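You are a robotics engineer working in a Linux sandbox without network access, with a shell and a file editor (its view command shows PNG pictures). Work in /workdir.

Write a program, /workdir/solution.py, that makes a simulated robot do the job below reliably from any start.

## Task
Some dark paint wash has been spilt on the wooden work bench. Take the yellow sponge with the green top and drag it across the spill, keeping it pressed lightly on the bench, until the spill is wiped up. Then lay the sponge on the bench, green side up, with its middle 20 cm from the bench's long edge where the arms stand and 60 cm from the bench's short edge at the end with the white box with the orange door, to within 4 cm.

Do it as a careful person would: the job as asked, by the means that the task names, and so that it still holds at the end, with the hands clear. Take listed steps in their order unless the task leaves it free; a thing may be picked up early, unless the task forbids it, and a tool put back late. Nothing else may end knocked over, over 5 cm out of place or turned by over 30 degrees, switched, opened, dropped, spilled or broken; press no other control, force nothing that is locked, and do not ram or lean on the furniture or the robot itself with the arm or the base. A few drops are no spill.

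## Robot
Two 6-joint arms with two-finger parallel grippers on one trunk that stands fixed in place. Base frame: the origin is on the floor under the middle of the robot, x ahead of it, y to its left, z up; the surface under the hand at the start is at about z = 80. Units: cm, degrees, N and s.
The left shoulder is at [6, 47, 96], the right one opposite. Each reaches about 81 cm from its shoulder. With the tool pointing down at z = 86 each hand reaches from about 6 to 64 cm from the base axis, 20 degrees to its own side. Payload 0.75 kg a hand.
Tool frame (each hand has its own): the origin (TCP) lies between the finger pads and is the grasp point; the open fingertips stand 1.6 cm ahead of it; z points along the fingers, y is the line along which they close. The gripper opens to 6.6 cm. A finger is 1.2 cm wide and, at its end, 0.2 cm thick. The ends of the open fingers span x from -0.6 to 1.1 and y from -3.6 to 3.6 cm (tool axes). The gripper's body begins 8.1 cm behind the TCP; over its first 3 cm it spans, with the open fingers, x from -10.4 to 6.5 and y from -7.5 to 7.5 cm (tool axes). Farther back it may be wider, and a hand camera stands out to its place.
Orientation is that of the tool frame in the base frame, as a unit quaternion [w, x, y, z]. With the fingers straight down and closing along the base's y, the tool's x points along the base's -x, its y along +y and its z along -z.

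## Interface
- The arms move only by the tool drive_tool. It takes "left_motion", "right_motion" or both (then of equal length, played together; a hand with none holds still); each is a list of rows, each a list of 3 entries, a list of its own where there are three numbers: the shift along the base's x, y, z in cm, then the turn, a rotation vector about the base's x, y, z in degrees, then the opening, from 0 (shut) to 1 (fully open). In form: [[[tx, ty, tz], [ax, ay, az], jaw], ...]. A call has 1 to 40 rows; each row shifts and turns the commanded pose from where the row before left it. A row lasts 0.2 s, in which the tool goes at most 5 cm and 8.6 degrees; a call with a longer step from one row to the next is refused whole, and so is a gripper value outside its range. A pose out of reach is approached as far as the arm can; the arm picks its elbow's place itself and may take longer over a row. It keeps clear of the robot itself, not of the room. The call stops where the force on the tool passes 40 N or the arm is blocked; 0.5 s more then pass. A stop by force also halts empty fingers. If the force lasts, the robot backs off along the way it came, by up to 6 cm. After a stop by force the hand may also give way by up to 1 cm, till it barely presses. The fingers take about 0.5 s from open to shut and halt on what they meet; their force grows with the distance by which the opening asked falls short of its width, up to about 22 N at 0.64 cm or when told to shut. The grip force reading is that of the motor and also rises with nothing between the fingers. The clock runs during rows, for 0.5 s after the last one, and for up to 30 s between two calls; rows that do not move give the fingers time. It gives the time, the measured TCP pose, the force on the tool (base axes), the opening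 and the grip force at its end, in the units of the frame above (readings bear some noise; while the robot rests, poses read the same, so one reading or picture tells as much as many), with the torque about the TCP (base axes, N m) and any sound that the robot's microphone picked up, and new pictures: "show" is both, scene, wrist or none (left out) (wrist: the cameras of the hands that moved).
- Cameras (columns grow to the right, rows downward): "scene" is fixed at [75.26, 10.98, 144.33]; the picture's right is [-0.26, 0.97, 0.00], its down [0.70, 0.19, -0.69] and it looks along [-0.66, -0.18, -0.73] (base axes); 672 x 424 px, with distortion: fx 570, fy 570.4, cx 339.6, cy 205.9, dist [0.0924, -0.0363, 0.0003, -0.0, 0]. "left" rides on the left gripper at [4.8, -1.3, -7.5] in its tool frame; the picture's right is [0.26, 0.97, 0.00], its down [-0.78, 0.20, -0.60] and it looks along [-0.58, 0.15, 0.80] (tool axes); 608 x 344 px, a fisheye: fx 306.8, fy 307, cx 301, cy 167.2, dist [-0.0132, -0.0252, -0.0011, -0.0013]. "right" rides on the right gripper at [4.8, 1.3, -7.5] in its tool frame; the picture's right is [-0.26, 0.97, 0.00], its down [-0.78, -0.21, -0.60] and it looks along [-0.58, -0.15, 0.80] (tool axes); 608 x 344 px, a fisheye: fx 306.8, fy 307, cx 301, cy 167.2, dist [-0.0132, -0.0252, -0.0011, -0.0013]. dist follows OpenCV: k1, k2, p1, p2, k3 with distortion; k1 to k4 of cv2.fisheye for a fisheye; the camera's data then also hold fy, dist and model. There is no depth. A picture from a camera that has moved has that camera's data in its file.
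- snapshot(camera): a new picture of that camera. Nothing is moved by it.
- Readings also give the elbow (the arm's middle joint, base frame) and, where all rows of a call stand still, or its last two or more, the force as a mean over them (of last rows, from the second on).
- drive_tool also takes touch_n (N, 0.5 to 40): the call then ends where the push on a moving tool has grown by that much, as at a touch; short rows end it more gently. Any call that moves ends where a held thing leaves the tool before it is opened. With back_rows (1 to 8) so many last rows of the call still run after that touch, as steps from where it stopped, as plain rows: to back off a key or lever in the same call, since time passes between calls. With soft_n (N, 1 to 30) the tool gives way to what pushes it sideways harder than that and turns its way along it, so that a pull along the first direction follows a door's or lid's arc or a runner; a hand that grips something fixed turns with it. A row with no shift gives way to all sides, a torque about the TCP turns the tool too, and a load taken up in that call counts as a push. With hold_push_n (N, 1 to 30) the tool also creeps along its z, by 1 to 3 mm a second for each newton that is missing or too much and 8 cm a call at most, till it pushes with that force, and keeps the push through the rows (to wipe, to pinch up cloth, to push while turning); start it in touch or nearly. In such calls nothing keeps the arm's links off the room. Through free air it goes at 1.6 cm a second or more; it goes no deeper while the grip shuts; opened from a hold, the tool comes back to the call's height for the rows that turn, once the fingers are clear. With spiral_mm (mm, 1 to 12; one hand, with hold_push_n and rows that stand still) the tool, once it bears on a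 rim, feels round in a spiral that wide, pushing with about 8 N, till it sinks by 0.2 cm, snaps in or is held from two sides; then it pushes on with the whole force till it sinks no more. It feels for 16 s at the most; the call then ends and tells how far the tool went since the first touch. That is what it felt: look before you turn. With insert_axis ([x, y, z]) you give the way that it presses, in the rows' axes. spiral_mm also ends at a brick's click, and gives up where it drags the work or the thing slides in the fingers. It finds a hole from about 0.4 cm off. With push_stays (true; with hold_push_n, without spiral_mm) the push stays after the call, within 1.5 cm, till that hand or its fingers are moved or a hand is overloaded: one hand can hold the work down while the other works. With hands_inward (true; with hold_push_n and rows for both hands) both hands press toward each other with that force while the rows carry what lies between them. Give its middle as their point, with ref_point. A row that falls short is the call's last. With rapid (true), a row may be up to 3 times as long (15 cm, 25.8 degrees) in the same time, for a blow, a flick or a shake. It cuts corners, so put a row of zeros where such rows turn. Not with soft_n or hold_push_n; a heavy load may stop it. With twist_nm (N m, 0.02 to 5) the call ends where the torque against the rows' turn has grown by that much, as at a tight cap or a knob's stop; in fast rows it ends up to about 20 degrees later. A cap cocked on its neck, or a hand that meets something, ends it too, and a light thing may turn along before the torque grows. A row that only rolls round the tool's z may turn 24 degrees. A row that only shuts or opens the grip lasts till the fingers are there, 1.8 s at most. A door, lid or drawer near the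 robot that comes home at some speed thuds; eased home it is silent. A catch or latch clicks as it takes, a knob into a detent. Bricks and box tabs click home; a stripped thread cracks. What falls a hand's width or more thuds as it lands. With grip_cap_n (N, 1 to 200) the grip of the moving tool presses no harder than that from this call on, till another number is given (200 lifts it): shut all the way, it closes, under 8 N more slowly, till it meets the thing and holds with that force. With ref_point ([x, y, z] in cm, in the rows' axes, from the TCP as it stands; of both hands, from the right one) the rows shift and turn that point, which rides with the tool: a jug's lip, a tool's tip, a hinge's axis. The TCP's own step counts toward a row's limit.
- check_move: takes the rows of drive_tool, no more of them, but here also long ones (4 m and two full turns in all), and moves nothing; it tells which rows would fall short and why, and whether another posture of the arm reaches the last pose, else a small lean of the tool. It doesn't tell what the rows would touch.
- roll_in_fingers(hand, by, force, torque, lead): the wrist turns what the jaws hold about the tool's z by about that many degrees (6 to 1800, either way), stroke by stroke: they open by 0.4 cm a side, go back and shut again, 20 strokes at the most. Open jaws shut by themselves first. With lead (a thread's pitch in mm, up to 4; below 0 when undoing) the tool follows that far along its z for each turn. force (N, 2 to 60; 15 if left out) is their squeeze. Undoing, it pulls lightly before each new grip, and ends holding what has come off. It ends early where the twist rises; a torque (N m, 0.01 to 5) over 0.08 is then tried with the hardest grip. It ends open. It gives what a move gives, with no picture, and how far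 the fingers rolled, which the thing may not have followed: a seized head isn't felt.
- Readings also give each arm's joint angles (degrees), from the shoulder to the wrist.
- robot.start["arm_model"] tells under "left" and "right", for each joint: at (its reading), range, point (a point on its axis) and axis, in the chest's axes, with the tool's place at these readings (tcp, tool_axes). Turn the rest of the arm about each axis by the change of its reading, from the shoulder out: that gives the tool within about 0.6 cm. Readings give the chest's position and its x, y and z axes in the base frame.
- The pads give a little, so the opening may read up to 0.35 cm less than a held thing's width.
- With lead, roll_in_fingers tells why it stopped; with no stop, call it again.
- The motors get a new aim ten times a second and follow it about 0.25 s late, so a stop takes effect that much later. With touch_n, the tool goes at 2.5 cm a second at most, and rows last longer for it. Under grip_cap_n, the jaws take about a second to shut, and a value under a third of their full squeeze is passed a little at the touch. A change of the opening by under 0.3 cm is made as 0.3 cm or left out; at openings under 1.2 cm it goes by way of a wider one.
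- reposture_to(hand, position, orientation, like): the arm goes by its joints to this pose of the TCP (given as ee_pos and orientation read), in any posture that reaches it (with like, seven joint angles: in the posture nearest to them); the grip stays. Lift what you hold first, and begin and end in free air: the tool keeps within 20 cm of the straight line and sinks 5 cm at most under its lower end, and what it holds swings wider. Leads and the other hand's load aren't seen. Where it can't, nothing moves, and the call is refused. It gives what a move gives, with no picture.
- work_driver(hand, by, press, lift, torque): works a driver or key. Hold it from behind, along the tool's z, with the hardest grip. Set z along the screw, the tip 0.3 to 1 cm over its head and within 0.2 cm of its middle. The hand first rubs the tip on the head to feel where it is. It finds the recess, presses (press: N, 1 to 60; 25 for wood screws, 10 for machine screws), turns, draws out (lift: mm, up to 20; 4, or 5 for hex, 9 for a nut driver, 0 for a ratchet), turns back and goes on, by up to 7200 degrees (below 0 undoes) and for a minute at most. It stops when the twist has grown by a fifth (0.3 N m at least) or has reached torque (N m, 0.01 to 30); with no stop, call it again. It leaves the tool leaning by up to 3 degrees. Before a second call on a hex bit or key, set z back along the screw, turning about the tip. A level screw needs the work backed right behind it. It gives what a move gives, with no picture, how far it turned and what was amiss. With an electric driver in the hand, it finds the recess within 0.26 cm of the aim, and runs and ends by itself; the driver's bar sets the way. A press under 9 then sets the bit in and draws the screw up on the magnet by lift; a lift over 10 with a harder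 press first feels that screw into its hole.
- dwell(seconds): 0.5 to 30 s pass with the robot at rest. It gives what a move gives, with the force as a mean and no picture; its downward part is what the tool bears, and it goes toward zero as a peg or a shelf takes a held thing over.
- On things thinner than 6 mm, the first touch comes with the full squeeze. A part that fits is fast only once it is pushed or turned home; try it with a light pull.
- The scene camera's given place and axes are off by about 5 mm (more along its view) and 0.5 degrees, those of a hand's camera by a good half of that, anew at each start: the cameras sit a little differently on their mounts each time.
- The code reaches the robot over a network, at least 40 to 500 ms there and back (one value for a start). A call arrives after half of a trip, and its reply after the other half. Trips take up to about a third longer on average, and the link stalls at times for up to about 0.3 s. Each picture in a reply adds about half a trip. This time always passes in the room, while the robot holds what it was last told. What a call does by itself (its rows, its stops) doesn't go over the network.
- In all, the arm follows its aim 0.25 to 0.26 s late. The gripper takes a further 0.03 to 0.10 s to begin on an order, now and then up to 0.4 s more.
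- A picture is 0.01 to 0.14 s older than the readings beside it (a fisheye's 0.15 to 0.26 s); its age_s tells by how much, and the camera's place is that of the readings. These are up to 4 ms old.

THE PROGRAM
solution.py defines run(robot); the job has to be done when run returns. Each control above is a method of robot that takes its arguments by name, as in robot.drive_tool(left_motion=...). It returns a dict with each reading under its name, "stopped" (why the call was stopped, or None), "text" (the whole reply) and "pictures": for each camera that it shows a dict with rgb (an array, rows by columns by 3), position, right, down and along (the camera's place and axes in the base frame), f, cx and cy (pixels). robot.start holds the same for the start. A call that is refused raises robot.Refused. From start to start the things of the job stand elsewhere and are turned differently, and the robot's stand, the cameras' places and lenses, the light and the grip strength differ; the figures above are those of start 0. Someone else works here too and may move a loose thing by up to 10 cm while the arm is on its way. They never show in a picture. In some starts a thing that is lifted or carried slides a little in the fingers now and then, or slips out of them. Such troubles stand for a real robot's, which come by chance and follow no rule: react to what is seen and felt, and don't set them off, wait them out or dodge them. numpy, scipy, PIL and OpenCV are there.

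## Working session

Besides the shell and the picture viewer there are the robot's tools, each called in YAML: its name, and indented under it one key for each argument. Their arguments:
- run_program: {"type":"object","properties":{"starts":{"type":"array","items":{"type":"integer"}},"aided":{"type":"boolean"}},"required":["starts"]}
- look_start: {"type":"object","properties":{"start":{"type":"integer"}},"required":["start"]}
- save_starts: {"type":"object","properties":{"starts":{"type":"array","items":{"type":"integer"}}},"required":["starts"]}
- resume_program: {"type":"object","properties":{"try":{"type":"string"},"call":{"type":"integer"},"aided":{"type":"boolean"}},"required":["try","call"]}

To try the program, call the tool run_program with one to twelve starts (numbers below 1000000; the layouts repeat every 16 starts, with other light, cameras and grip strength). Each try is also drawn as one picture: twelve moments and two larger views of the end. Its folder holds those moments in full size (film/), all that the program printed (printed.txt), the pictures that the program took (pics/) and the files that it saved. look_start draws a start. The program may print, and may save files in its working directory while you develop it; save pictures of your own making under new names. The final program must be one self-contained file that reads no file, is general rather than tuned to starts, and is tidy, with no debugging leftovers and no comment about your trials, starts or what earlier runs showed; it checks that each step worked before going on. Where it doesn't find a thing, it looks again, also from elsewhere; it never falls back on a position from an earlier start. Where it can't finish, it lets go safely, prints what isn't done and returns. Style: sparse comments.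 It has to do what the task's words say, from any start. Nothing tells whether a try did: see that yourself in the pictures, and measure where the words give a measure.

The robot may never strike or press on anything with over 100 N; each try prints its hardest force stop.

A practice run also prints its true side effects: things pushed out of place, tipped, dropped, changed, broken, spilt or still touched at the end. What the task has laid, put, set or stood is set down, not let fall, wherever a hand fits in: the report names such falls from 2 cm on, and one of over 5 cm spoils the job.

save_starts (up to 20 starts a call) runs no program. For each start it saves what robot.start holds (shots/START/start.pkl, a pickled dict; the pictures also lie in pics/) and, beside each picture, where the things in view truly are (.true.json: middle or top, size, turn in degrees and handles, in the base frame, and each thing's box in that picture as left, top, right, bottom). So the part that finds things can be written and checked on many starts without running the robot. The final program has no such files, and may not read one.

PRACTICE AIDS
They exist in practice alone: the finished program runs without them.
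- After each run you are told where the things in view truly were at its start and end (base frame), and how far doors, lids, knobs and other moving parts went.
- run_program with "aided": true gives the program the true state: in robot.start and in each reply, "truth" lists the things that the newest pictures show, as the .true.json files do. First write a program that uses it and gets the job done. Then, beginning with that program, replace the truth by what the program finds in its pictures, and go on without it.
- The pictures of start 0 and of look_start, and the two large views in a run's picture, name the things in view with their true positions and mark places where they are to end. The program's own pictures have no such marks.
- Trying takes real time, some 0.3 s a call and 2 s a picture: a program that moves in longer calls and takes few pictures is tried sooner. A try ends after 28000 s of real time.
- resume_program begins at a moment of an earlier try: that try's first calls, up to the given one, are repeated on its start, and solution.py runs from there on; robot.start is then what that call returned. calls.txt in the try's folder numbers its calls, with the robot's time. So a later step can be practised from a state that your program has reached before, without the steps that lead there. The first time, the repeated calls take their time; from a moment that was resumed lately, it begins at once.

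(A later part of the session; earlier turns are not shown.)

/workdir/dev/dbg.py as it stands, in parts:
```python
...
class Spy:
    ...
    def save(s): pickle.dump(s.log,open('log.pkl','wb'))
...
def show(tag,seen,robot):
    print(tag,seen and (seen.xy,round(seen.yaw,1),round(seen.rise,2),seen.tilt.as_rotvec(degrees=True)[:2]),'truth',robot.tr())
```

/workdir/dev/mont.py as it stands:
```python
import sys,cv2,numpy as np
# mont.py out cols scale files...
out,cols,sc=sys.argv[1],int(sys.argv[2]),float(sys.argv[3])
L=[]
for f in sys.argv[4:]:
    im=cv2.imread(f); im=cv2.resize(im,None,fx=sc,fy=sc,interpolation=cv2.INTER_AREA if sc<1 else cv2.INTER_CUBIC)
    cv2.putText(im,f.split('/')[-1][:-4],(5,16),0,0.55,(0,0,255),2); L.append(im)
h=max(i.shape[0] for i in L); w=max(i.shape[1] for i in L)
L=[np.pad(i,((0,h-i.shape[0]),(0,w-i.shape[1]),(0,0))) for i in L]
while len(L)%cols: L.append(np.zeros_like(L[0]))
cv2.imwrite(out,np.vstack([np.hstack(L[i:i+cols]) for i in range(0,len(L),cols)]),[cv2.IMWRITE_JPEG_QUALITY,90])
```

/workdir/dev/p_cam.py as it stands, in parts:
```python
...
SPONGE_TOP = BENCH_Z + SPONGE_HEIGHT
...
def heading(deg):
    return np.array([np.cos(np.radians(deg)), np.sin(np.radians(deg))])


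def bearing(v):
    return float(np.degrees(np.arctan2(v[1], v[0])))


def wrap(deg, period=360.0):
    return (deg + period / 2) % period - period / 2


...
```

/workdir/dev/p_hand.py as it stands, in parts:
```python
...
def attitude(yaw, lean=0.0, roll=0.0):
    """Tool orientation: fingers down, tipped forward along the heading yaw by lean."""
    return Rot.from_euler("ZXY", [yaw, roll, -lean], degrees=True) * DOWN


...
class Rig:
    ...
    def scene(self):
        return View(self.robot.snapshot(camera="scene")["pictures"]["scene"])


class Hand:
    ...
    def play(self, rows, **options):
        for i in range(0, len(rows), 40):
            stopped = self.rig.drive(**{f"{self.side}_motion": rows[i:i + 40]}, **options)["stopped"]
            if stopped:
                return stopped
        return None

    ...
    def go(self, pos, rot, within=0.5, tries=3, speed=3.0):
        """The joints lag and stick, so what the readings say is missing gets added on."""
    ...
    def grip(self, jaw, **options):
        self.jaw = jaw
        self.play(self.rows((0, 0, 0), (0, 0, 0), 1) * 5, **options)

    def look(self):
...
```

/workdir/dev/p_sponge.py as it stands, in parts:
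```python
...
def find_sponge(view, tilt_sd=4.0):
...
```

```bash
cd /workdir; head -120 runs/006_start3/printed.txt | cut -c1-170
```

```text
  #1 3s r d [ -5.01 -29.37  -3.8 ] p [ 30.02 -34.93 100.46] [-0.1 -0.8 -0. ] F [11.1, 6.3, 3.6] g 6.6 0.2 
scene (array([36.68, 16.69]), 168.9, 0.03, array([0.07, 0.06])) truth ([37.5, 16.8, 81.6], -11.0, 0)
  #3 6s l d [  3.75  -9.09 -15.03] p [36.31 17.12 92.15] [-10.8  -0.1   0.1] F [-10.1, 9.5, -0.4] g 6.6 0.1 
  #4 7s l d [ 0.37 -0.43 -0.15] p [36.72 16.63 91.88] [-11.1   0.3  -0.2] F [-9.0, 9.9, -0.4] g 6.6 0.0 
hand (array([37.13, 16.16]), 169.9, -0.1, array([ 3.54, -0.26])) truth ([37.5, 16.8, 81.6], -11.0, 0)
  #6 9s l d [ 0.41 -0.47 -3.78] p [37.38 15.94 88.51] [-10.4   0.7  -3.6] F [1.4, -1.7, 5.7] g 6.6 0.0 
  #7 10s l d [-0.25  0.22 -0.41] p [37.09 16.2  87.81] [-10.2   0.5  -3.5] F [3.0, -3.2, 4.5] g 6.6 0.0 
hand (array([37.17, 16.22]), 170.5, -0.22, array([3.62, 0.03])) truth ([37.5, 16.8, 81.6], -11.0, 0)
  #9 12s l d [ 0.08  0.02 -1.59] p [37.1  16.14 86.39] [-9.9  0.7 -3.7] F [-5.0, 3.3, 2.0] g 6.6 0.0 
  #10 13s l d [ 0.07  0.08 -0.17] p [37.16 16.17 86.31] [-9.4  0.5 -3.9] F [-0.2, -0.5, 5.2] g 6.6 0.1 
  #11 14s l d [ 0.01  0.05 -0.09] p [37.23 16.39 86.09] [-9.1  0.5 -3.4] F [-5.6, 6.3, 1.8] g 6.6 0.1 
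  #12 15s l d [-0.06 -0.17  0.13] p [37.13 16.34 86.07] [-9.3  0.5 -3.3] F [-2.1, 3.3, 3.5] g 6.6 0.1 
  #13 16s l d [ 0.04 -0.12  0.15] p [37.09 16.24 86.04] [-9.5  0.6 -3.3] F [-6.1, 5.9, 0.6] g 6.6 0.1 
hand (array([37.14, 16.28]), 170.5, -0.23, array([4.01, 0.24])) truth ([37.5, 16.8, 81.6], -11.0, 0)
  #15 18s l d [0.05 0.04 0.19] p [37.17 16.19 86.08] [-10.    0.4  -3.8] F [3.4, -3.5, 1.8] g 6.6 0.0 
  #16 19s l d [-0.03  0.09  0.15] p [37.13 16.24 85.83] [-10.    0.8  -4. ] F [8.3, -8.8, -0.5] g 6.6 0.0 
  #17 20s l d [0.01 0.04 0.4 ] p [37.05 16.3  85.81] [-8.9  0.5 -3.8] F [3.8, -5.2, -4.7] g 6.6 0.0 
  #18 21s l d [ 0.09 -0.02  0.42] p [37.1  16.43 85.82] [-9.4  0.4 -3.6] F [4.9, -5.8, -6.9] g 6.6 0.1 
  #19 22s l d [ 0.04 -0.15  0.41] p [37.08 16.45 86.04] [-9.4  0.4 -3.6] F [2.2, -1.1, -9.4] g 6.6 0.1 
hand (array([37.17, 16.26]), 170.6, -0.26, array([3.76, 0.38])) truth ([37.5, 16.8, 81.6], -11.0, 0)
OFFSET 0 seen 0.16873337187729884
  #21 24s l d [ 0.09 -0.19 -0.4 ] p [37.18 16.22 86.1 ] [-9.6  1.2 -3.8] F [-0.4, 0.1, -4.0] g 6.6 0.0 
  #22 26s l d [-0.01  0.04 -0.4 ] p [37.33 16.05 86.15] [-9.6  1.7 -4.1] F [2.8, -3.8, -1.5] g 6.6 0.2 
  #23 27s l d [-0.16  0.21 -0.4 ] p [37.2  16.17 85.91] [-9.6  1.6 -4. ] F [8.5, -7.3, 0.2] g 6.6 0.0 
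  #24 28s l d [-0.03  0.09 -0.4 ] p [37.2  16.17 85.86] [-9.5  1.7 -4. ] F [3.1, -3.7, 1.2] g 6.6 0.1 
  #25 29s l d [-0.03  0.09 -0.4 ] p [37.13 16.28 85.69] [-9.5  1.7 -4. ] F [4.4, -5.4, 4.1] g 6.6 0.0 
  #26 31s l d [ 0.04 -0.02 -0.4 ] p [37.16 16.24 85.58] [-9.5  1.7 -4.1] F [-1.6, 0.5, 4.7] g 6.6 0.1 
  #27 32s l d [ 0.01  0.02 -0.4 ] p [37.06 16.39 85.09] [-9.6  0.9 -3.9] F [-4.4, 4.2, 4.7] g 6.6 0.1 
  #28 33s l d [ 0.11 -0.13 -0.4 ] p [37.13 16.35 84.64] [-9.6  0.8 -3.8] F [-11.1, 9.8, 4.7] g 6.6 0.0 
down (array([37.2 , 16.21]), 170.5, 0.17, array([3.72, 0.39])) truth ([37.5, 16.7, 81.4], -11.0, 1)
  #31 36s l d [0. 0. 0.] p [37.27 16.31 84.83] [-9.8  0.7 -3.4] F [-4.1, 3.9, 7.7] g 0.0 17.0 
([37.6, 16.6, 81.5], -11.0, 0)
  #33 38s l d [0. 0. 3.] p [36.96 16.58 85.78] [-9.6 -1.1 -2.2] F [0.2, 0.4, -9.9] g 0.0 16.9 
  #34 39s l d [ 0.31 -0.27  2.05] p [37.34 16.26 87.93] [-9.6  0.9 -3.6] F [-0.9, -1.4, -8.2] g 0.0 17.2 
lifted None truth ([37.6, 16.6, 81.6], -11.0, 0)
  #36 41s l d [ 0.    0.   -5.23] p [37.77 15.84 84.9 ] [-9.6  3.1 -5. ] F [3.7, -1.4, 5.2] g 0.0 16.6 
  #37 42s l d [-0.43  0.42 -2.2 ] p [37.67 15.89 84.11] [-9.8  2.8 -4.6] F [4.9, -4.4, 2.1] g 0.05 1.1 stopped in row 1 (left hand): the force on the tool passed its limi
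  #38 45s l d [0. 0. 0.] p [37.75 15.58 84.83] [-9.8  3.5 -5.5] F [1.2, -3.7, 5.2] g 6.58 0.0 
  #39 47s l d [0. 0. 9.] p [37.62 15.84 91.85] [-9.9  1.6 -4.2] F [-0.8, -0.1, -8.8] g 6.58 0.0 
  #40 48s l d [ 0.13 -0.26  1.98] p [37.82 15.63 93.81] [-9.2  3.  -5.3] F [1.2, -0.1, -8.4] g 6.58 0.0 
after (array([37.65, 17.92]), 169.8, -0.21, array([ 3.07, -0.61])) truth ([37.9, 18.6, 81.6], -11.0, 0)
  #42 50s l d [-0.13  2.54 -1.81] p [37.86 17.83 92.68] [-10.6   1.   -3.6] F [12.3, -11.2, -1.3] g 6.58 0.2 
  #43 51s l d [-0.17  0.34 -0.68] p [37.61 18.21 92.26] [-10.3   0.3  -3.2] F [9.7, -9.0, 0.1] g 6.58 0.0 
hand (array([37.58, 17.99]), 169.8, -0.19, array([3.43, 0.04])) truth ([37.9, 18.6, 81.6], -11.0, 0)
  #45 53s l d [ 0.02  0.02 -4.07] p [37.83 18.19 89.39] [-10.    1.5  -3.9] F [0.5, -2.4, 5.6] g 6.58 0.0 
  #46 54s l d [-0.2   0.04 -1.2 ] p [37.61 18.35 88.22] [-10.    0.8  -3.5] F [0.8, -0.6, 4.8] g 6.58 0.1 
hand (array([37.56, 18.08]), 170.1, -0.19, array([3.46, 0.31])) truth ([37.9, 18.6, 81.6], -11.0, 0)
  #48 56s l d [-0.01 -0.03 -2.03] p [37.58 18.39 86.23] [-9.9  0.9 -3.4] F [2.8, -1.7, 5.3] g 6.58 0.0 
hand (array([37.57, 18.13]), 170.2, -0.21, array([3.6, 0.4])) truth ([37.9, 18.6, 81.6], -11.0, 0)
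hand (array([37.59, 18.13]), 170.2, -0.2, array([3.71, 0.35])) truth ([37.9, 18.6, 81.6], -11.0, 0)
OFFSET 0.25 seen 0.2542550031359346
  #51 58s l d [ 0.05 -0.01 -0.4 ] p [37.59 18.36 85.78] [-10.    1.   -3.5] F [1.7, -1.4, 5.6] g 6.58 0.0 
  #52 60s l d [ 0.04  0.02 -0.4 ] p [37.66 18.34 85.4 ] [-9.9  1.  -3.5] F [1.8, -1.3, 6.8] g 6.58 0.1 
  #53 61s l d [-0.03  0.04 -0.4 ] p [37.59 18.37 84.96] [-9.9  1.  -3.5] F [2.0, -2.2, 4.7] g 6.58 0.1 
  #54 62s l d [ 0.04  0.01 -0.4 ] p [37.59 18.27 84.59] [-9.9  1.3 -3.8] F [1.4, -2.9, 6.4] g 6.58 0.1 
  #55 63s l d [ 0.04  0.11 -0.4 ] p [37.62 18.28 84.3 ] [-9.9  1.1 -3.8] F [-0.5, -0.1, 7.6] g 6.6 0.0 
  #56 65s l d [ 0.01  0.1  -0.4 ] p [37.68 18.31 84.05] [-10.    1.3  -4. ] F [1.7, -2.9, 7.9] g 6.6 0.7 
  #57 66s l d [-0.05  0.07 -0.4 ] p [37.69 18.31 83.86] [-10.    1.2  -4.2] F [-0.1, -2.0, 11.1] g 6.6 0.2 
  #58 67s l d [-0.06  0.07 -0.4 ] p [37.69 18.35 83.65] [-9.9  1.4 -4. ] F [-1.5, 0.6, 13.0] g 6.6 0.0 
down (array([37.67, 18.09]), -9.6, 1.06, array([3.6 , 0.37])) truth ([37.9, 18.6, 81.0], -11.0, 0)
  #61 71s l d [0. 0. 0.] p [37.85 18.59 83.64] [-9.6  1.6 -3.5] F [2.6, -1.5, 15.0] g 0.0 16.9 
([37.8, 17.8, 81.0], -11.0, 0)
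  #63 72s l d [0. 0. 3.] p [37.21 19.13 84.3 ] [-9.4 -1.2 -2.1] F [-0.2, 0.4, -6.6] g 0.0 17.1 
  #64 74s l d [ 0.64 -0.54  2.34] p [37.77 18.67 86.29] [-9.6  1.  -3.1] F [0.4, 1.0, -9.1] g 0.0 16.9 
lifted None truth ([37.4, 18.2, 81.6], -11.0, 0)
  #66 75s l d [ 0.    0.   -3.59] p [38.25 18.21 84.92] [-10.1   3.5  -4.8] F [2.3, -2.3, 4.5] g 0.0 16.9 
  #67 77s l d [-0.48  0.46 -2.22] p [38.11 18.23 84.09] [-10.1   2.6  -4.6] F [6.8, -6.2, 2.0] g 0.03 0.2 stopped in row 1 (left hand): the force on the tool passed its l
  #68 79s l d [0. 0. 0.] p [38.2  17.99 84.83] [-10.2   3.7  -5. ] F [-0.8, 0.6, 6.8] g 6.6 0.1 
  #69 81s l d [0. 0. 9.] p [37.95 18.24 91.85] [-10.2   1.5  -3.8] F [0.3, -0.5, -9.1] g 6.6 0.0 
  #70 82s l d [ 0.25 -0.25  1.98] p [38.26 18.01 93.71] [-10.1   3.3  -5. ] F [-0.4, -0.9, -8.5] g 6.6 0.1 
after (array([37.6 , 19.41]), 171.1, -0.27, array([ 2.96, -0.38])) truth ([37.8, 20.1, 81.6], -10.0, 0)
  #72 84s l d [-0.74  0.9  -1.71] p [37.77 18.5  93.34] [-9.1  1.9 -4.2] F [6.9, -6.5, 0.4] g 6.6 0.0 
  #73 85s l d [-0.25  0.41 -1.34] p [37.58 18.87 92.88] [-8.7  1.  -3.6] F [0.1, -1.0, 4.1] g 6.6 0.1 
hand (array([37.55, 19.46]), 171.1, -0.16, array([ 3.15, -0.4 ])) truth ([37.8, 20.1, 81.6], -10.0, 0)
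  #75 87s l d [-0.1   0.1  -4.72] p [37.43 19.18 88.2 ] [-8.6 -0.1 -2.8] F [1.6, -1.3, 6.1] g 6.6 0.1 
hand (array([37.46, 19.59]), 171.4, -0.16, array([3.52, 0.41])) truth ([37.8, 20.1, 81.6], -10.0, 0)
  #77 89s l d [-0.04 -0.09 -2.04] p [37.43 19.15 86.2 ] [-8.4  0.9 -3.5] F [1.8, -0.1, 5.6] g 6.6 0.1 
hand (array([37.5 , 19.63]), 171.6, -0.23, array([3.82, 0.4 ])) truth ([37.8, 20.1, 81.6], -10.0, 0)
hand (array([37.48, 19.62]), 171.5, -0.23, array([3.75, 0.51])) truth ([37.8, 20.1, 81.6], -10.0, 0)
OFFSET -0.5 seen -0.47647002508815917
  #80 92s l d [-0.03 -0.02 -0.4 ] p [37.48 19.15 85.7 ] [-8.5  0.9 -3.5] F [2.1, -2.3, 5.6] g 6.6 0.1 
  #81 93s l d [-0.08 -0.02 -0.4 ] p [37.42 19.18 85.37] [-8.5  0.9 -3.5] F [1.2, -1.1, 6.1] g 6.6 0.0 
  #82 94s l d [-0.02 -0.05 -0.4 ] p [37.48 19.11 84.97] [-8.5  0.9 -3.5] F [1.0, -0.4, 5.9] g 6.6 0.2 
  #83 95s l d [-0.08  0.02 -0.4 ] p [37.44 19.08 84.78] [-8.5  1.2 -3.6] F [1.6, -0.3, 11.5] g 6.6 0.1 
  #84 97s l d [-0.04  0.05 -0.4 ] p [37.31 19.11 84.48] [-8.4  1.3 -3.7] F [3.9, -0.7, 7.7] g 6.6 0.0 
  #85 98s l d [ 0.09  0.02 -0.4 ] p [37.32 18.98 84.63] [-8.4  1.7 -3.8] F [3.2, -3.5, 6.4] g 6.6 0.1 stopped in row 2 (left hand): the force on the tool passed its limit
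  #86 99s l d [ 0.08  0.15 -0.4 ] p [37.46 18.98 84.73] [-8.5  2.1 -4.1] F [0.8, -2.7, 6.1] g 6.6 0.1 
  #87 101s l d [-0.06  0.15 -0.4 ] p [37.43 19.17 84.37] [-8.5  1.5 -4.1] F [-6.4, 3.9, 4.9] g 6.6 0.0 
down (array([37.57, 19.68]), -8.3, 0.41, array([4.31, 0.4 ])) truth ([37.9, 20.1, 81.3], -10.0, 1)
  #90 104s l d [0. 0. 0.] p [37.58 19.3  84.45] [-8.7  1.6 -3.8] F [-0.2, 1.7, 9.2] g 0.0 18.6 
([37.7, 18.5, 81.3], -10.0, 0)
  #92 106s l d [0. 0. 3.] p [37.   19.67 85.44] [-8.4 -0.7 -2.5] F [0.0, 0.9, -9.0] g 0.0 19.0 
  #93 107s l d [ 0.58 -0.37  2.01] p [37.6  19.27 87.37] [-9.   1.3 -3.8] F [0.9, -1.3, -7.9] g 0.0 20.0 
lifted None truth ([37.6, 18.5, 81.6], -9.0, 0)
  #95 109s l d [ 0.    0.   -4.67] p [38.19 18.72 84.87] [-8.6  3.4 -5. ] F [0.7, -0.9, 16.1] g 0.0 18.8 
  #96 110s l d [-0.59  0.55 -2.17] p [38.07 18.88 84.3 ] [-8.8  2.9 -4.6] F [-0.5, -0.1, 0.3] g 0.0 0.3 stopped in row 1 (left hand): the force on the tool passed its lim
  #97 112s l d [0. 0. 0.] p [38.22 18.5  84.89] [-8.9  3.9 -5.2] F [1.7, -2.4, 5.1] g 6.55 0.0 
  #98 114s l d [0. 0. 9.] p [38.   18.85 91.94] [-8.9  2.  -4. ] F [0.0, -0.6, -9.2] g 6.58 0.1 
  #99 116s l d [ 0.22 -0.35  1.95] p [38.34 18.49 94.07] [-8.8  3.4 -5.1] F [0.8, -1.3, -7.4] g 6.58 0.2 
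after (array([37.86, 19.92]), 171.8, -0.29, array([ 3.08, -0.45])) truth ([38.0, 20.6, 81.6], -9.0, 0)
  #101 118s l d [-0.36  2.22 -2.07] p [38.24 20.32 92.92] [-8.   1.5 -4. ] F [7.9, -7.7, 0.1] g 6.58 0.1 
  #102 119s l d [-0.26  0.39 -0.92] p [37.93 20.65 92.63] [-8.4  0.6 -3.5] F [3.4, -3.8, 2.1] g 6.58 0.2 
hand (array([37.74, 20.03]), 171.9, -0.15, array([3.21, 0.18])) truth ([38.0, 20.6, 81.6], -9.0, 0)
  #104 121s l d [-0.07  0.17 -4.48] p [37.84 20.95 88.61] [-8.4  0.6 -3.3] F [1.2, -2.5, 5.9] g 6.58 0.0 
hand (array([37.81, 20.11]), 172.0, -0.15, array([3.53, 0.3 ])) truth ([38.0, 20.6, 81.6], -9.0, 0)
  #106 122s l d [ 0.08 -0.04 -2.46] p [37.88 20.94 86.07] [-8.1  0.8 -3.3] F [2.1, -1.7, 5.5] g 6.58 0.1 
hand (array([37.79, 20.16]), 172.2, -0.16, array([3.64, 0.62])) truth ([38.0, 20.6, 81.6], -9.0, 0)
hand (array([37.79, 20.17]), 172.2, -0.18, array([3.71, 0.65])) truth ([38.0, 20.6, 81.6], -9.0, 0)
OFFSET 0.8 seen 0.7771875713286133
  #109 125s l d [ 0.02  0.02 -0.4 ] p [37.88 20.96 85.66] [-7.9  0.9 -3.3] F [1.4, -1.7, 6.0] g 6.58 0.1 
  #110 126s l d [ 0.02  0.   -0.4 ] p [37.95 20.93 85.28] [-7.8  1.2 -3.4] F [1.7, -1.8, 5.8] g 6.58 0.1 
  #111 127s l d [-0.05  0.03 -0.4 ] p [37.93 21.   84.87] [-7.7  1.1 -3.4] F [1.2, -2.1, 4.9] g 6.58 0.1 
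  #112 129s l d [-0.03 -0.04 -0.4 ] p [37.9  21.01 84.52] [-7.7  1.3 -3.6] F [1.1, -2.1, 7.4] g 6.58 0.1 
  #113 130s l d [-0.   -0.05 -0.4 ] p [37.97 20.92 84.24] [-7.7  1.3 -3.7] F [1.6, -0.6, 9.2] g 6.55 0.1 
  #114 131s l d [-0.07  0.04 -0.4 ] p [37.93 20.96 84.01] [-7.9  1.5 -3.9] F [2.8, -1.5, 7.9] g 6.55 0.1 
  #115 132s l d [-0.03  0.   -0.4 ] p [37.94 20.94 83.81] [-7.9  1.8 -4. ] F [1.3, 0.1, 12.0] g 6.55 0.1 
  #116 134s l d [-0.04  0.02 -0.4 ] p [37.94 20.93 83.51] [-7.7  1.5 -3.9] F [-6.8, 6.8, 12.8] g 6.55 0.1 
down (array([37.81, 20.17]), -7.7, 1.13, array([3.66, 0.46])) truth ([38.0, 20.7, 80.9], -10.0, 0)
  #119 137s l d [0. 0. 0.] p [38.04 21.08 83.52] [-7.7  1.5 -3.6] F [0.3, 3.4, 14.1] g 0.0 15.9 
([38.0, 20.1, 80.9], -9.0, 1)
```

```bash
cd /workdir; cat > dev/kin.py <<'E'
import numpy as np,pickle,sys
from scipy.spatial.transform import Rotation as Rot
np.set_printoptions(precision=2,suppress=True,linewidth=220)
def fk(m,q):
    R=np.eye(3); t=np.zeros(3); ax=[];pt=[]
    for i in (0,1,3,4,5,6):
        a=np.array(m['axis'][i]);a/=np.linalg.norm(a); p=np.array(m['point'][i])
        ax.append(R@a); pt.append(R@p+t)
        Q=Rot.from_rotvec(a*(q[i]-m['at'][i]),degrees=True).as_matrix()
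        t=t+R@(p-Q@p); R=R@Q
    x=R@m['tcp']+t
    J=np.array([np.r_[np.cross(a,x-p)*np.pi/180,a] for a,p in zip(ax,pt)]).T
    return x+[0,0,96],J
def quat(q): return Rot.from_quat(np.roll(q,-1))
if __name__=='__main__':
    log=pickle.load(open(sys.argv[1],'rb')); k=sys.argv[2]; s=log[0][2]; m=s['arm_model'][k]
    p=np.array(s[k+'_ee_pos']); R=quat(s[k+'_orientation']); q0=np.array(s[k+'_joint angles'])
    for n,(name,kw,r) in enumerate(log[:int(sys.argv[4])]):
        if name!='drive_tool' or k+'_motion' not in kw: continue
        for row in kw[k+'_motion']: p=p+row[0]; R=Rot.from_rotvec(row[1],degrees=True)*R
        q=np.array(r[k+'_joint angles']); x,J=fk(m,q); pm=np.array(r[k+'_ee_pos']); Rm=quat(r[k+'_orientation'])
        if r['stopped']: p,R=pm,Rm
        e=np.r_[p-pm,(R*Rm.inv()).as_rotvec(degrees=True)]
        if n>=int(sys.argv[3]): print(n,'dq',np.delete(q-q0,2),'lag',np.linalg.solve(J,e),'fk',x-pm,'S' if r['stopped'] else '')
        q0=q
E
python3 dev/kin.py runs/006_start3/log.pkl left 0 60
```

```text
3 dq [  6.3  20.1   2.3   0.1 -22.8  -4.4] lag [ 0.06  0.95 -1.11  0.03 -0.09 -0.31] fk [ 0.02  0.03 -0.  ] 
4 dq [ 0.2  1.  -1.   0.  -0.5 -0.2] lag [ 0.05  0.88 -1.27 -0.    0.36 -0.31] fk [-0.04 -0.04  0.01] 
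6 dq [-1.2  2.9  2.6  2.9 -7.7 -1.7] lag [ 0.05  0.79 -0.33  0.1  -0.2  -0.09] fk [ 0.01  0.01 -0.01] 
7 dq [ 0.   0.1  1.3  0.1 -1.2 -0.1] lag [ 0.    0.71 -0.83  0.21  0.52 -0.  ] fk [ 0.02 -0.01  0.01] 
9 dq [ 0.   1.2  1.2  0.3 -2.7  0.1] lag [-0.08  0.92 -0.82  0.07  0.41  0.29] fk [-0.01 -0.02 -0.01] 
10 dq [-0.1  0.1  0.   0.1 -0.1  0.2] lag [-0.02  1.01 -0.79 -0.27  0.38  0.41] fk [-0.02 -0.03 -0.01] 
11 dq [-0.1  0.2  0.1 -0.5  0.   0.7] lag [ 0.16  0.92 -0.9  -0.19  0.41  0.07] fk [-0.01 -0.02  0.01] 
12 dq [ 0.1  0.1  0.  -0.1  0.1 -0.2] lag [ 0.16  0.82 -1.05  0.01  0.41 -0.27] fk [ 0.02  0.03 -0.05] 
13 dq [ 0.2  0.   0.   0.  -0.1  0. ] lag [-0.01  0.68 -1.19  0.28  0.54 -0.6 ] fk [-0.02 -0.   -0.02] 
15 dq [-0.2  0.  -0.1  0.6 -0.1 -1.1] lag [-0.    0.14 -0.6   0.14 -0.01 -0.03] fk [-0.04 -0.04 -0.01] 
16 dq [-0.1  0.   0.6  0.  -1.   0.1] lag [-0.   -0.33 -0.71 -0.01  0.48  0.57] fk [ 0.05 -0.01 -0.02] 
17 dq [ 0.  -0.1  0.1  0.   0.3  1. ] lag [-0.04 -0.8  -0.83 -0.08  0.7  -0.06] fk [0.02 0.03 0.03] 
18 dq [-0.1  0.   0.   0.   0.2 -0.6] lag [ 0.08 -1.28 -0.93 -0.12  0.72  0.02] fk [-0.03 -0.    0.01] 
19 dq [ 0.  -0.2 -0.1  0.   0.3  0. ] lag [ 0.21 -1.49 -0.98 -0.16  0.42  0.09] fk [-0.02 -0.02 -0.01] 
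21 dq [ 0.3 -0.1  0.  -0.5 -0.6  0.4] lag [ 0.1  -0.81 -1.08  0.03  0.38 -0.03] fk [-0.02  0.01  0.01] 
22 dq [ 0.   0.  -0.1  0.  -0.6  0.1] lag [ 0.04 -0.41 -0.76  0.06  0.39 -0.07] fk [ 0.03 -0.    0.02] 
23 dq [ 0.1  0.   0.5  0.  -0.3  0. ] lag [-0.04 -0.26 -0.67  0.1   0.42 -0.11] fk [-0.04 -0.04  0.03] 
24 dq [-0.1  0.   0.2  0.  -0.3  0. ] lag [-0.14  0.17 -0.63  0.22  0.4  -0.36] fk [ 0.01  0.03 -0.01] 
25 dq [ 0.   0.   0.3  0.  -0.3  0. ] lag [-0.19  0.66 -0.95  0.29  0.63 -0.44] fk [ 0.02 -0.02  0.03] 
26 dq [ 0.   0.1  0.1  0.  -0.3  0. ] lag [-0.2   1.18 -1.19  0.24  0.82 -0.43] fk [0.01 0.01 0.02] 
27 dq [-0.2  0.7  0.   0.5  0.2 -0.6] lag [-0.02  1.17 -1.37 -0.16  0.66  0.09] fk [-0.03 -0.   -0.02] 
28 dq [ 0.   0.7 -0.1 -0.1 -0.4  0. ] lag [ 0.09  1.18 -1.53 -0.33  0.68  0.36] fk [-0.03  0.02 -0.05] 
31 dq [ 0.1  0.1 -0.7 -0.5  0.7  0.2] lag [ 0.01  1.03 -0.81  0.14 -0.16  0.21] fk [-0.   -0.02 -0.02] 
33 dq [ 0.  -0.4 -1.6  0.   4.2  0.1] lag [-0.01 -1.52 -1.08  0.13  0.45  0.16] fk [-0.   -0.05  0.03] 
34 dq [-0.1 -2.6 -0.4  0.   0.6  0.3] lag [ 0.05 -1.27 -1.2   0.    0.56  0.06] fk [-0.01  0.01  0.04] 
36 dq [ 0.1  2.5  2.8  0.2 -7.9 -0.4] lag [ 0.04  1.12 -0.44  0.02 -0.09 -0.05] fk [-0.03 -0.03  0.  ] 
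37 dq [ 0.   0.9  0.2 -0.1 -0.7  0. ] lag [-0. -0. -0. -0.  0.  0.] fk [ 0.05 -0.01  0.02] S
38 dq [ 0.1 -0.9  0.   0.4 -0.2 -0.2] lag [-0.06  0.82  0.15 -0.45  0.04  0.18] fk [ 0.03 -0.    0.01] 
39 dq [-0.1 -5.1 -6.9 -0.5 14.5  0.6] lag [ 0.07 -1.58 -0.11 -0.41  0.48  0.5 ] fk [-0.01  0.   -0.05] 
40 dq [ 0.  -1.9 -1.1  0.   1.1  0.8] lag [ 0.23 -1.81  0.23 -0.52 -0.12  0.1 ] fk [-0.    0.    0.01] 
42 dq [-2.1 -0.3  2.6 -0.1  0.4 -3.6] lag [-0.08 -1.37  0.85 -0.22 -0.03  0.02] fk [-0.01 -0.01  0.01] 
43 dq [-0.2  0.   0.8  0.1  0.1  0. ] lag [-0.17 -0.85  0.58 -0.1   0.04  0.01] fk [-0.02 -0.    0.02] 
45 dq [-0.1  1.7  3.6  0.1 -6.7 -0.2] lag [-0.03  0.41  1.17 -0.1  -0.79 -0.1 ] fk [-0.06 -0.02 -0.05] 
46 dq [ 0.   1.1  0.7  0.  -1.   0. ] lag [ 0.09  0.74  0.73 -0.16 -0.51 -0.14] fk [ 0.02 -0.04 -0.02] 
48 dq [ 0.   1.7  1.6  0.  -3.3  0. ] lag [ 0.16  0.95  0.51 -0.21 -0.51 -0.06] fk [0.   0.01 0.  ] 
51 dq [ 0.   0.4  0.3  0.  -0.9  0. ] lag [ 0.09  0.97  0.36 -0.17 -0.33 -0.01] fk [0.04 0.01 0.03] 
52 dq [ 0.   0.5  0.1  0.  -0.6  0. ] lag [ 0.05  0.92  0.49 -0.1  -0.43 -0.12] fk [ 0.01 -0.    0.  ] 
53 dq [ 0.   0.3  0.4  0.  -0.8  0. ] lag [-0.02  0.92  0.4  -0.04 -0.36 -0.19] fk [ 0.07 -0.01  0.05] 
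54 dq [ 0.   0.4  0.3  0.3 -0.9 -0.2] lag [-0.12  1.1   0.16 -0.16  0.07 -0.19] fk [0.05 0.01 0.  ] 
55 dq [ 0.   0.3  0.2  0.1 -0.4 -0.2] lag [-0.19  1.18  0.28 -0.26 -0.05 -0.18] fk [-0.03  0.01 -0.01] 
56 dq [-0.1  0.2  0.2  0.2 -0.6 -0.2] lag [-0.13  1.4   0.23 -0.5   0.12  0.17] fk [-0.04 -0.02  0.01] 
57 dq [-0.1  0.2  0.1  0.2 -0.4 -0.3] lag [-0.01  1.6   0.36 -0.86 -0.02  0.57] fk [-0.01 -0.03  0.02] 
58 dq [ 0.1  0.2  0.3 -0.3 -0.6  0.3] lag [-0.01  1.9   0.27 -0.82  0.11  0.53] fk [-0.02 -0.03 -0.04] 
```

```bash
cd /workdir; cat > dev/e3.py <<'E'
def pose_for(seen,yaw,lean,low,roll,across,height):
    """toe of the low finger at across (from the sponge's middle, toward the push) and height over its top"""
    rot=attitude(yaw,lean,-low*roll)
    toe=np.array([0.6,low*3.33,1.6])
    p=np.array([*(seen.xy-low*heading(yaw+90)*across),SPONGE_TOP+height-seen.rise])
    return p-rot.apply(toe),seen.tilt.inv()*rot
def where(L,seen,yaw,low):
    out=[]
    for s in (low,-low):
        p=L.pos+(seen.tilt*L.rot).apply([0.6,s*3.33,1.6])
        out.append([(p[:2]-seen.xy)@heading(yaw),-low*(p[:2]-seen.xy)@heading(yaw+90),p[2]+seen.rise-SPONGE_TOP])
    return np.array(out).ravel()
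def run(robot):
    robot=Spy(robot)
    try: trial(robot)
    finally: robot.save()
def trial(robot):
    rig=Rig(robot); L,Rr=rig.hands['left'],rig.hands['right']
    Rr.go([30,-35,100],attitude(0),tries=1)
    seen=find_sponge(rig.scene()); show('scene',seen,robot)
    for lean,flip in ((0,1),(25,1),(25,-1)):
        radial=bearing(seen.xy-L.shoulder[:2])
        yaw=radial+wrap(seen.yaw-radial,180)
        low=flip*(1 if wrap(yaw-radial)>0 else -1)
        print('=== lean',lean,'low',low)
        for roll,across,h in ((0,-3.3,8),(14,-4.4,3),(14,-4.2,1)):
            p,rot=pose_for(seen,yaw,lean,low,roll,across,h)
            L.go(p,rot,within=0.5 if h>2 else 0.25,tries=2,speed=2)
            s=find_sponge(L.look()); show('hand',s,robot)
            if s is None: s=find_sponge(rig.scene()); show('scene again',s,robot)
            seen=s or seen; yaw+=wrap(seen.yaw-yaw,180)
            print('toes',where(L,seen,yaw,low))
        L.go(*pose_for(seen,yaw,lean,low,14,-4.0,-0.7),within=.25,tries=2,speed=.6); print('toes',where(L,seen,yaw,low))
        L.look()
        rows=[]; p0,r0=L.pos,L.rot
        for roll,across,h in ((13,-3.5,-.7),(12,-3.0,-.7),(11,-2.7,-.7),(9,-2.55,-.7),(7,-2.4,-.7),(5,-2.25,-.75),(3,-2.1,-.8),(0,-2.0,-.9)):
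            p,r=pose_for(seen,yaw,lean,low,roll,across,h)
            rows+=L.rows(p-p0,(r*r0.inv()).as_rotvec(degrees=True),1); p0,r0=p,r
        L.play(rows); print('toes',where(L,seen,yaw,low))
        s=find_sponge(L.look()); show('hooked',s,robot)
        if s: print('toes',where(L,s,yaw,low))
        if s is None or s.rise-seen.rise<.3:
            L.go(*pose_for(seen,yaw,lean,low,0,-2.0,-2.2),within=.3,tries=2,speed=.5)
            s=find_sponge(L.look()); show('down',s,robot); rig.scene()
            L.grip(0.0); s=find_sponge(L.look()); show('shut',s,robot)
            p=L.pos; rot=L.rot
            L.go(L.pos+[0,0,3],L.rot,tries=2); s=find_sponge(L.look()); show('lifted',s,robot); rig.scene()
            if L.gap>1: L.go(p,rot,tries=2)
            L.grip(1.0)
        L.go(L.pos+[0,0,9],L.rot,tries=2,speed=1.5)
        s=find_sponge(L.look()); show('after',s,robot)
        seen=s or find_sponge(rig.scene())
E
cat dev/p_cam.py dev/p_sponge.py dev/p_hand.py dev/dbg.py dev/e3.py > solution.py; python3 -c "
from solution import *
r=attitude(0,25,-14); print(r.apply([[0,3.3,0],[0,-3.3,0],[0,0,1]]))"
```

```text
[[-0.    3.2  -0.8 ]
 [ 0.   -3.2   0.8 ]
 [ 0.42 -0.22 -0.88]]
```

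run_program:
  starts: [3]
  aided: true

```text
start 3: the program ran to its end; ended at 104 s after 92 calls; force stops 0; side effects: sponge tipped; sponge was laid on the spill, not wiped over it; picture: runs/007_start3/film.png
truly, at the start (base frame, cm): sponge middle [37.5, 16.8, 81.6], turned -11.0 degrees; bench front strip top [35.0, 65.0, 80.0], turned -90.0 degrees; white brick panel middle [54.5, -1.0, 80.5], turned -88.0 degrees; miniature cushion middle [51.0, 22.5, 80.4], turned -86.0 degrees; miniature cushion middle [50.4, 32.4, 80.4], turned -122.0 degrees; grey brick panel middle [55.0, -14.5, 80.5], turned -93.0 degrees; miniature cushion middle [53.8, 26.6, 80.4], turned -55.0 degrees; miniature log middle [52.9, 16.0, 80.7], turned -90.0 degrees; miniature cushion middle [53.2, 35.8, 80.4], turned -78.0 degrees; miniature log middle [54.1, 11.2, 80.7], turned -90.0 degrees; miniature log middle [53.2, 12.9, 80.7], turned -90.0 degrees; miniature log middle [53.8, 14.8, 80.7], turned -90.0 degrees; log dish middle [53.5, 13.5, 80.7], turned -90.0 degrees; miniature potted palm middle [58.0, 30.0, 81.1], turned -70.0 degrees; miniature book middle [58.0, 24.0, 80.2], turned -105.0 degrees; miniature book middle [58.6, 21.3, 80.2], turned -80.0 degrees
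truly, at the end (base frame, cm): sponge middle [36.9, 20.3, 83.2], turned -15.0 degrees; bench front strip top [35.0, 65.0, 80.0], turned -90.0 degrees; miniature cushion middle [51.0, 22.5, 80.4], turned -86.0 degrees; miniature log middle [52.9, 16.0, 80.7], turned -90.0 degrees; miniature log middle [53.8, 14.8, 80.7], turned -90.0 degrees; miniature log middle [53.2, 12.9, 80.7], turned -90.0 degrees; log dish middle [53.5, 13.5, 80.7], turned -90.0 degrees; miniature cushion middle [50.4, 32.4, 80.4], turned -122.0 degrees; miniature cushion middle [53.8, 26.6, 80.4], turned -55.0 degrees; miniature log middle [54.1, 11.2, 80.7], turned -90.0 degrees; miniature book middle [58.0, 18.6, 80.2], turned -55.0 degrees; miniature book middle [58.0, 24.0, 80.2], turned -105.0 degrees; miniature book middle [58.6, 21.3, 80.2], turned -80.0 degrees; miniature cushion middle [53.2, 35.8, 80.4], turned -78.0 degrees; miniature potted palm middle [58.0, 30.0, 81.1], turned -70.0 degrees; miniature fruit bowl middle [63.5, 19.5, 80.4], turned -90.0 degrees
1.49])) truth ([36.0, 18.8, 81.6], -14.0, 0)
toes [-0.35 -3.42  7.62 -0.35  3.24  7.61]
  #66 76s l d [-0.   -1.53 -3.86] p [35.52 16.67 90.46] [-13.9  25.6   8.7] F [-6.3, 10.9, 0.3] g 6.55 0.0 
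  #67 77s l d [-0.34  0.1  -1.48] p [35.14 16.72 89.04] [-13.4  24.5  10.5] F [-4.4, 9.7, 1.2] g 6.55 0.1 
hand (array([35.23, 18.4 ]), 166.4, 0.17, array([ 3.35, -1.66])) truth ([36.0, 18.8, 81.6], -14.0, 0)
toes [ 0.47 -4.47  3.55  0.43  1.99  5.17]
  #69 79s l d [-0.36  0.37 -2.55] p [34.92 16.81 86.7 ] [-13.8  24.6  10.1] F [0.6, -1.4, 5.6] g 6.55 0.1 
  #70 80s l d [-0.14  0.28 -0.21] p [34.77 17.07 86.38] [-13.8  24.2  10.4] F [1.0, -3.5, 4.6] g 6.55 0.0 
hand (array([35.19, 18.48]), 166.5, 0.14, array([ 3.5 , -1.58])) truth ([36.0, 18.8, 81.6], -14.0, 0)
toes [ 0.05 -4.28  0.85  0.07  2.18  2.48]
  #72 82s l d [ 0.01  0.29 -1.56] p [34.78 17.37 85.03] [-13.8  24.1  10.4] F [0.7, -2.6, 6.5] g 6.55 0.0 
toes [-0.02 -3.98 -0.5   0.    2.47  1.13]
  #74 85s l d [ 0.59  2.43 -1.16] p [35.42 19.3  84.03] [-14.   24.9  -3.9] F [4.3, -11.8, 7.0] g 6.55 0.1 
toes [ 0.15 -2.48 -0.73  0.22  4.18 -0.74]
hooked (array([35.87, 19.74]), 166.3, 0.03, array([17.72, -4.1 ])) truth ([36.3, 19.6, 81.8], -15.0, 15)
toes [-0.24 -3.34 -1.61 -0.18  3.12  0.03]
  #76 87s l d [-0.05  0.5  -1.46] p [35.5  19.44 83.76] [-13.9  25.5  -5. ] F [-4.8, -5.0, 19.8] g 6.53 0.0 
  #77 89s l d [-0.13  0.36 -1.19] p [35.47 20.49 81.98] [-12.3  23.7  -3.3] F [-2.9, 1.9, 19.7] g 6.5 0.0 
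down None truth ([37.1, 22.4, 83.3], -13.0, 90)
  #80 92s l d [0. 0. 0.] p [35.39 20.27 82.  ] [-12.6  23.5  -3.5] F [-5.4, 2.6, 14.4] g 1.7 23.2 
shut None truth ([36.8, 20.4, 83.3], -15.0, 90)
  #82 93s l d [0. 0. 3.] p [34.66 21.22 82.61] [-12.   20.6  -1.4] F [3.4, -4.5, -8.2] g 1.55 20.2 
  #83 94s l d [ 0.73 -0.95  2.39] p [35.4  20.42 84.92] [-12.7  23.2  -3.3] F [-0.4, -0.5, -7.8] g 1.55 19.9 
lifted None truth ([36.7, 20.6, 86.2], -15.0, 90)
  #86 97s l d [-0.01 -0.15 -2.92] p [36.07 19.65 83.81] [-12.3  25.4  -4.9] F [2.2, -0.7, 5.7] g 1.55 19.5 
  #87 98s l d [-0.68  0.62 -1.81] p [35.47 20.12 82.14] [-12.6  23.9  -3.7] F [2.5, -2.0, 10.2] g 1.55 20.0 
  #88 100s l d [0. 0. 0.] p [35.24 19.79 82.03] [-13.3  24.   -3.9] F [0.3, -3.1, 6.9] g 6.5 0.1 
  #89 102s l d [0. 0. 9.] p [34.8  20.7  89.11] [-12.6  21.8  -2.3] F [0.9, -1.8, -8.8] g 6.58 0.0 
  #90 103s l d [ 0.44 -0.91  1.92] p [35.37 19.77 91.07] [-13.1  23.8  -3.8] F [1.6, -0.8, -9.2] g 6.58 0.0 
after None truth ([36.9, 20.3, 83.2], -15.0, 90)
```

```bash
cd /workdir; head -75 runs/007_start3/printed.txt | cut -c1-170; ls runs/007_start3/pics/*.png | xargs -n1 basename | tr '\n' ' '
```

```text
  #1 3s r d [ -5.01 -29.37  -3.8 ] p [ 30.01 -34.91 100.47] [-0.1 -0.8 -0.1] F [11.0, 6.2, 3.6] g 6.6 0.2 
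scene (array([36.68, 16.69]), 168.9, 0.03, array([0.07, 0.06])) truth ([37.5, 16.8, 81.6], -11.0, 0)
=== lean 0 low 1
  #3 6s l d [  4.33  -9.24 -14.26] p [36.88 16.93 92.94] [-10.7   0.1  -0.1] F [-10.3, 9.6, -0.6] g 6.6 0.1 
  #4 7s l d [ 0.38 -0.39 -0.17] p [37.34 16.45 92.65] [-11.    0.3  -0.2] F [-9.8, 10.3, -1.8] g 6.6 0.0 
hand (array([37.18, 16.09]), 169.9, -0.13, array([ 3.28, -0.62])) truth ([37.5, 16.8, 81.6], -11.0, 0)
toes [-0.45 -3.81  7.9  -0.56  2.84  7.53]
  #6 9s l d [ 0.71  1.06 -3.96] p [38.09 17.37 88.02] [-10.5  -0.9 -16.5] F [9.9, -7.0, -0.3] g 6.6 0.0 
  #7 10s l d [-0.04  0.14  0.67] p [37.93 17.52 88.14] [ -9.8  -0.6 -17.3] F [12.9, -9.7, -3.0] g 6.6 0.0 
hand (array([37.57, 16.41]), 171.1, -0.45, array([3.33, 0.76])) truth ([37.5, 16.8, 81.6], -11.0, 0)
toes [-0.45 -4.01  2.15 -0.51  2.45  3.77]
  #9 12s l d [ 0.45  0.13 -1.13] p [38.42 17.61 87.48] [ -9.6   1.7 -17.7] F [10.9, -7.0, -1.2] g 6.6 0.1 
  #10 14s l d [-0.04  0.04 -0.47] p [38.53 17.72 87.4 ] [ -9.4   2.  -17.5] F [5.4, -3.3, -0.2] g 6.6 0.1 
hand (array([37.6 , 16.46]), 171.1, -0.46, array([3.26, 0.8 ])) truth ([37.5, 16.8, 81.6], -11.0, 0)
toes [ 0.15 -4.22  1.35  0.14  2.24  3.01]
  #12 16s l d [-0.16 -0.21 -2.08] p [38.5  17.5  86.06] [ -9.2   2.3 -17.2] F [1.1, 0.2, 5.0] g 6.6 0.1 
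  #13 17s l d [-0.13  0.01 -0.74] p [38.26 17.51 85.24] [ -9.2   1.3 -17. ] F [-4.7, 3.3, 3.2] g 6.6 0.1 
toes [-0.11 -3.99 -0.77 -0.11  2.48  0.83]
  #15 20s l d [-0.28 -2.46 -0.88] p [37.93 15.25 84.15] [-8.9  1.  -3.4] F [-10.0, 11.8, 0.2] g 6.6 0.0 
toes [-0.1  -2.18 -1.12 -0.09  4.48 -1.09]
hooked (array([37.09, 15.4 ]), 170.4, -0.25, array([3.58, 0.23])) truth ([37.4, 15.9, 81.6], -11.0, 0)
toes [ 0.26 -3.32 -0.89  0.26  3.34 -0.91]
  #17 22s l d [ 0.05 -0.2  -1.09] p [37.99 14.95 83.14] [-9.3  1.3 -2.8] F [-3.4, 4.2, 4.3] g 6.6 0.1 
down (array([37.05, 15.16]), 170.5, -0.22, array([3.64, 0.23])) truth ([37.4, 15.7, 81.6], -11.0, 0)
  #20 26s l d [0. 0. 0.] p [38.04 14.92 83.11] [-9.3  1.3 -2.7] F [-6.7, 9.0, 1.7] g 3.45 20.2 
shut None truth ([37.4, 15.7, 81.6], -11.0, 0)
  #22 28s l d [0. 0. 3.] p [37.7  15.26 84.07] [-9.4 -0.7 -1.3] F [0.2, 0.1, -8.3] g 3.25 20.0 
  #23 29s l d [ 0.34 -0.34  2.04] p [38.17 14.82 86.16] [-9.1  1.4 -2.8] F [-1.0, 0.3, -8.6] g 3.25 20.0 
lifted None truth ([37.5, 15.5, 84.7], -10.0, 0)
  #26 31s l d [-0.13  0.1  -3.05] p [38.52 14.49 85.3 ] [-9.2  3.6 -4.2] F [1.3, -1.1, 5.1] g 3.25 19.8 
  #27 32s l d [-0.48  0.43 -2.19] p [38.04 14.9  83.13] [-9.5  1.5 -2.9] F [-1.2, 1.8, 6.8] g 3.27 20.5 
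  #28 34s l d [0. 0. 0.] p [37.97 14.99 82.88] [-9.3  1.1 -2.4] F [-4.5, 5.3, 2.4] g 6.58 0.1 
  #29 36s l d [0. 0. 9.] p [37.67 15.24 90.04] [-9.3 -0.9 -1.1] F [0.9, 0.9, -9.0] g 6.58 0.3 
  #30 38s l d [ 0.3  -0.25  1.84] p [37.93 14.98 91.91] [-9.3  0.9 -2.3] F [1.2, 0.1, -8.3] g 6.58 0.0 
after None truth ([37.8, 15.6, 89.7], -11.0, 3)
=== lean 25 low 1
  #33 41s l d [-4.05  4.56  1.  ] p [34.18 19.18 93.88] [-13.1  25.5  -0.5] F [8.0, -11.2, -0.7] g 6.58 0.1 
  #34 42s l d [-0.3   0.36 -0.97] p [33.85 19.62 93.24] [-12.6  25.7  -0.2] F [7.8, -8.5, 0.7] g 6.58 0.2 
hand None truth ([34.9, 20.1, 91.1], -16.0, 28)
scene again None truth ([34.9, 20.1, 91.1], -16.0, 28)
toes [-0.   -3.36  8.32 -0.04  3.3   8.34]
  #37 44s l d [ 0.37  1.5  -4.58] p [34.06 21.13 88.92] [-12.2  25.2 -13.8] F [5.1, -6.4, -0.1] g 6.58 0.2 
hand None truth ([34.5, 20.9, 86.4], -9.0, 29)
scene again None truth ([34.5, 20.9, 86.4], -9.0, 29)
toes [-0.16 -4.38  3.26 -0.15  2.08  4.86]
  #40 47s l d [ 0.12 -0.21 -2.26] p [34.36 20.87 87.32] [-12.3  25.7 -14.9] F [0.3, -0.8, 6.2] g 6.58 0.0 
  #41 48s l d [-0.18  0.05 -0.66] p [34.22 21.01 86.77] [-11.9  25.3 -14. ] F [2.4, -0.2, 7.7] g 6.58 0.9 
hand None truth ([34.6, 20.8, 84.3], -9.0, 29)
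scene again None truth ([34.6, 20.8, 84.2], -9.0, 29)
toes [ 0.01 -4.29  1.1   0.05  2.17  2.72]
  #44 51s l d [-0.08 -0.28 -1.81] p [34.12 20.71 84.83] [-12.3  25.1 -13.8] F [2.0, -0.6, 7.0] g 6.58 0.0 
toes [-0.01 -3.99 -0.83 -0.01  2.48  0.77]
  #46 54s l d [-0.52 -2.44 -0.82] p [33.39 18.64 84.11] [-12.5  24.5  -0.2] F [-9.1, 14.4, 10.5] g 6.58 0.0 
toes [-0.29 -2.3  -0.81 -0.31  4.36 -0.79]
hooked (array([34.43, 17.91]), 164.1, 0.05, array([-11.68,   2.64])) truth ([35.3, 18.8, 81.9], -17.0, 16)
toes [-1.05 -3.39 -1.41 -1.07  3.12 -0.  ]
  #48 56s l d [ 0.21 -0.37 -1.4 ] p [33.59 18.28 82.31] [-12.1  24.2   0.5] F [-5.9, 8.8, 4.5] g 6.58 0.2 
  #49 57s l d [ 0.01 -0.01  0.4 ] p [33.73 18.1  82.37] [-12.5  24.9   0.4] F [3.4, -4.2, 0.1] g 6.58 1.3 
down (array([35.17, 17.84]), 165.7, -0.18, array([ 4.08, -0.74])) truth ([36.0, 18.1, 81.7], -15.0, 0)
  #52 60s l d [0. 0. 0.] p [33.71 18.12 82.39] [-12.4  25.1   0.4] F [2.6, -2.5, -0.5] g 3.6 19.7 
shut None truth ([36.1, 18.1, 81.7], -13.0, 2)
  #54 62s l d [0. 0. 3.] p [33.26 18.57 84.29] [-12.4  24.1   1.4] F [-0.7, 0.8, -10.1] g 3.25 21.5 
  #55 63s l d [ 0.45 -0.45  1.1 ] p [33.57 17.93 85.42] [-12.4  24.7   0.4] F [0.5, -1.2, -10.6] g 3.25 21.5 
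lifted None truth ([36.0, 18.0, 84.7], -13.0, 2)
  #58 65s l d [ 0.14  0.19 -3.03] p [34.19 17.53 84.15] [-12.4  26.8  -1.1] F [0.0, -2.3, 6.2] g 3.25 21.5 
  #59 66s l d [-0.48  0.59 -1.76] p [33.83 18.17 82.39] [-12.4  25.8   0.3] F [1.3, -1.1, 7.5] g 3.25 21.8 
  #60 68s l d [0. 0. 0.] p [33.73 18.22 82.26] [-12.3  25.3   0.2] F [-2.4, 3.6, 3.7] g 6.58 0.2 
  #61 70s l d [0. 0. 9.] p [33.46 18.68 89.7 ] [-12.3  23.6   1.8] F [0.6, 0.5, -9.2] g 6.55 0.0 
  #62 72s l d [ 0.27 -0.46  1.56] p [33.72 18.2  91.22] [-12.4  25.2   0.3] F [1.5, -1.6, -9.1] g 6.55 0.1 
after (array([35.38, 18.36]), 166.5, -0.14, array([ 3.49, -1.28])) truth ([36.0, 18.8, 81.6], -14.0, 0)
=== lean 25 low -1
  #64 73s l d [1.54 0.22 1.83] p [35.18 18.3  92.84] [-13.4  24.5  -3.7] F [0.8, -1.8, -7.5] g 6.55 0.0 
hand (array([35.67, 18.28]), 166.6, -0.32, array([ 3.39, -1.49])) truth ([36.0, 18.8, 81.6], -14.0, 0)
toes [-0.35 -3.42  7.62 -0.35  3.24  7.61]
  #66 76s l d [-0.   -1.53 -3.86] p [35.52 16.67 90.46] [-13.9  25.6   8.7] F [-6.3, 10.9, 0.3] g 6.55 0.0 
000_left.png 000_right.png 000_scene.png 002_scene.png 005_left.png 009_left.png 012_left.png 016_left.png 018_left.png 021_left.png 022_scene.png 024_left.png 028_left.png 029_scene.png 036_left.png 037_scene.png 040_left.png 041_scene.png 043_left.png 044_scene.png 047_left.png 048_scene.png 050_left.png 052_left.png 056_left.png 057_scene.png 059_left.png 062_left.png 064_scene.png 071_left.png 073_left.png 077_left.png 080_left.png 083_left.png 085_left.png 089_left.png 090_scene.png 092_left.png 095_left.png 097_scene.png 104_left.png 105_scene.png 
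```

```bash
cd /workdir; p=runs/007_start3/pics; python3 dev/mont.py dev/m.jpg 3 1 $p/016_left.png $p/018_left.png $p/021_left.png $p/024_left.png $p/036_left.png $p/080_left.png $p/083_left.png $p/085_left.png $p/029_scene.png
```

```text
(no output)
```

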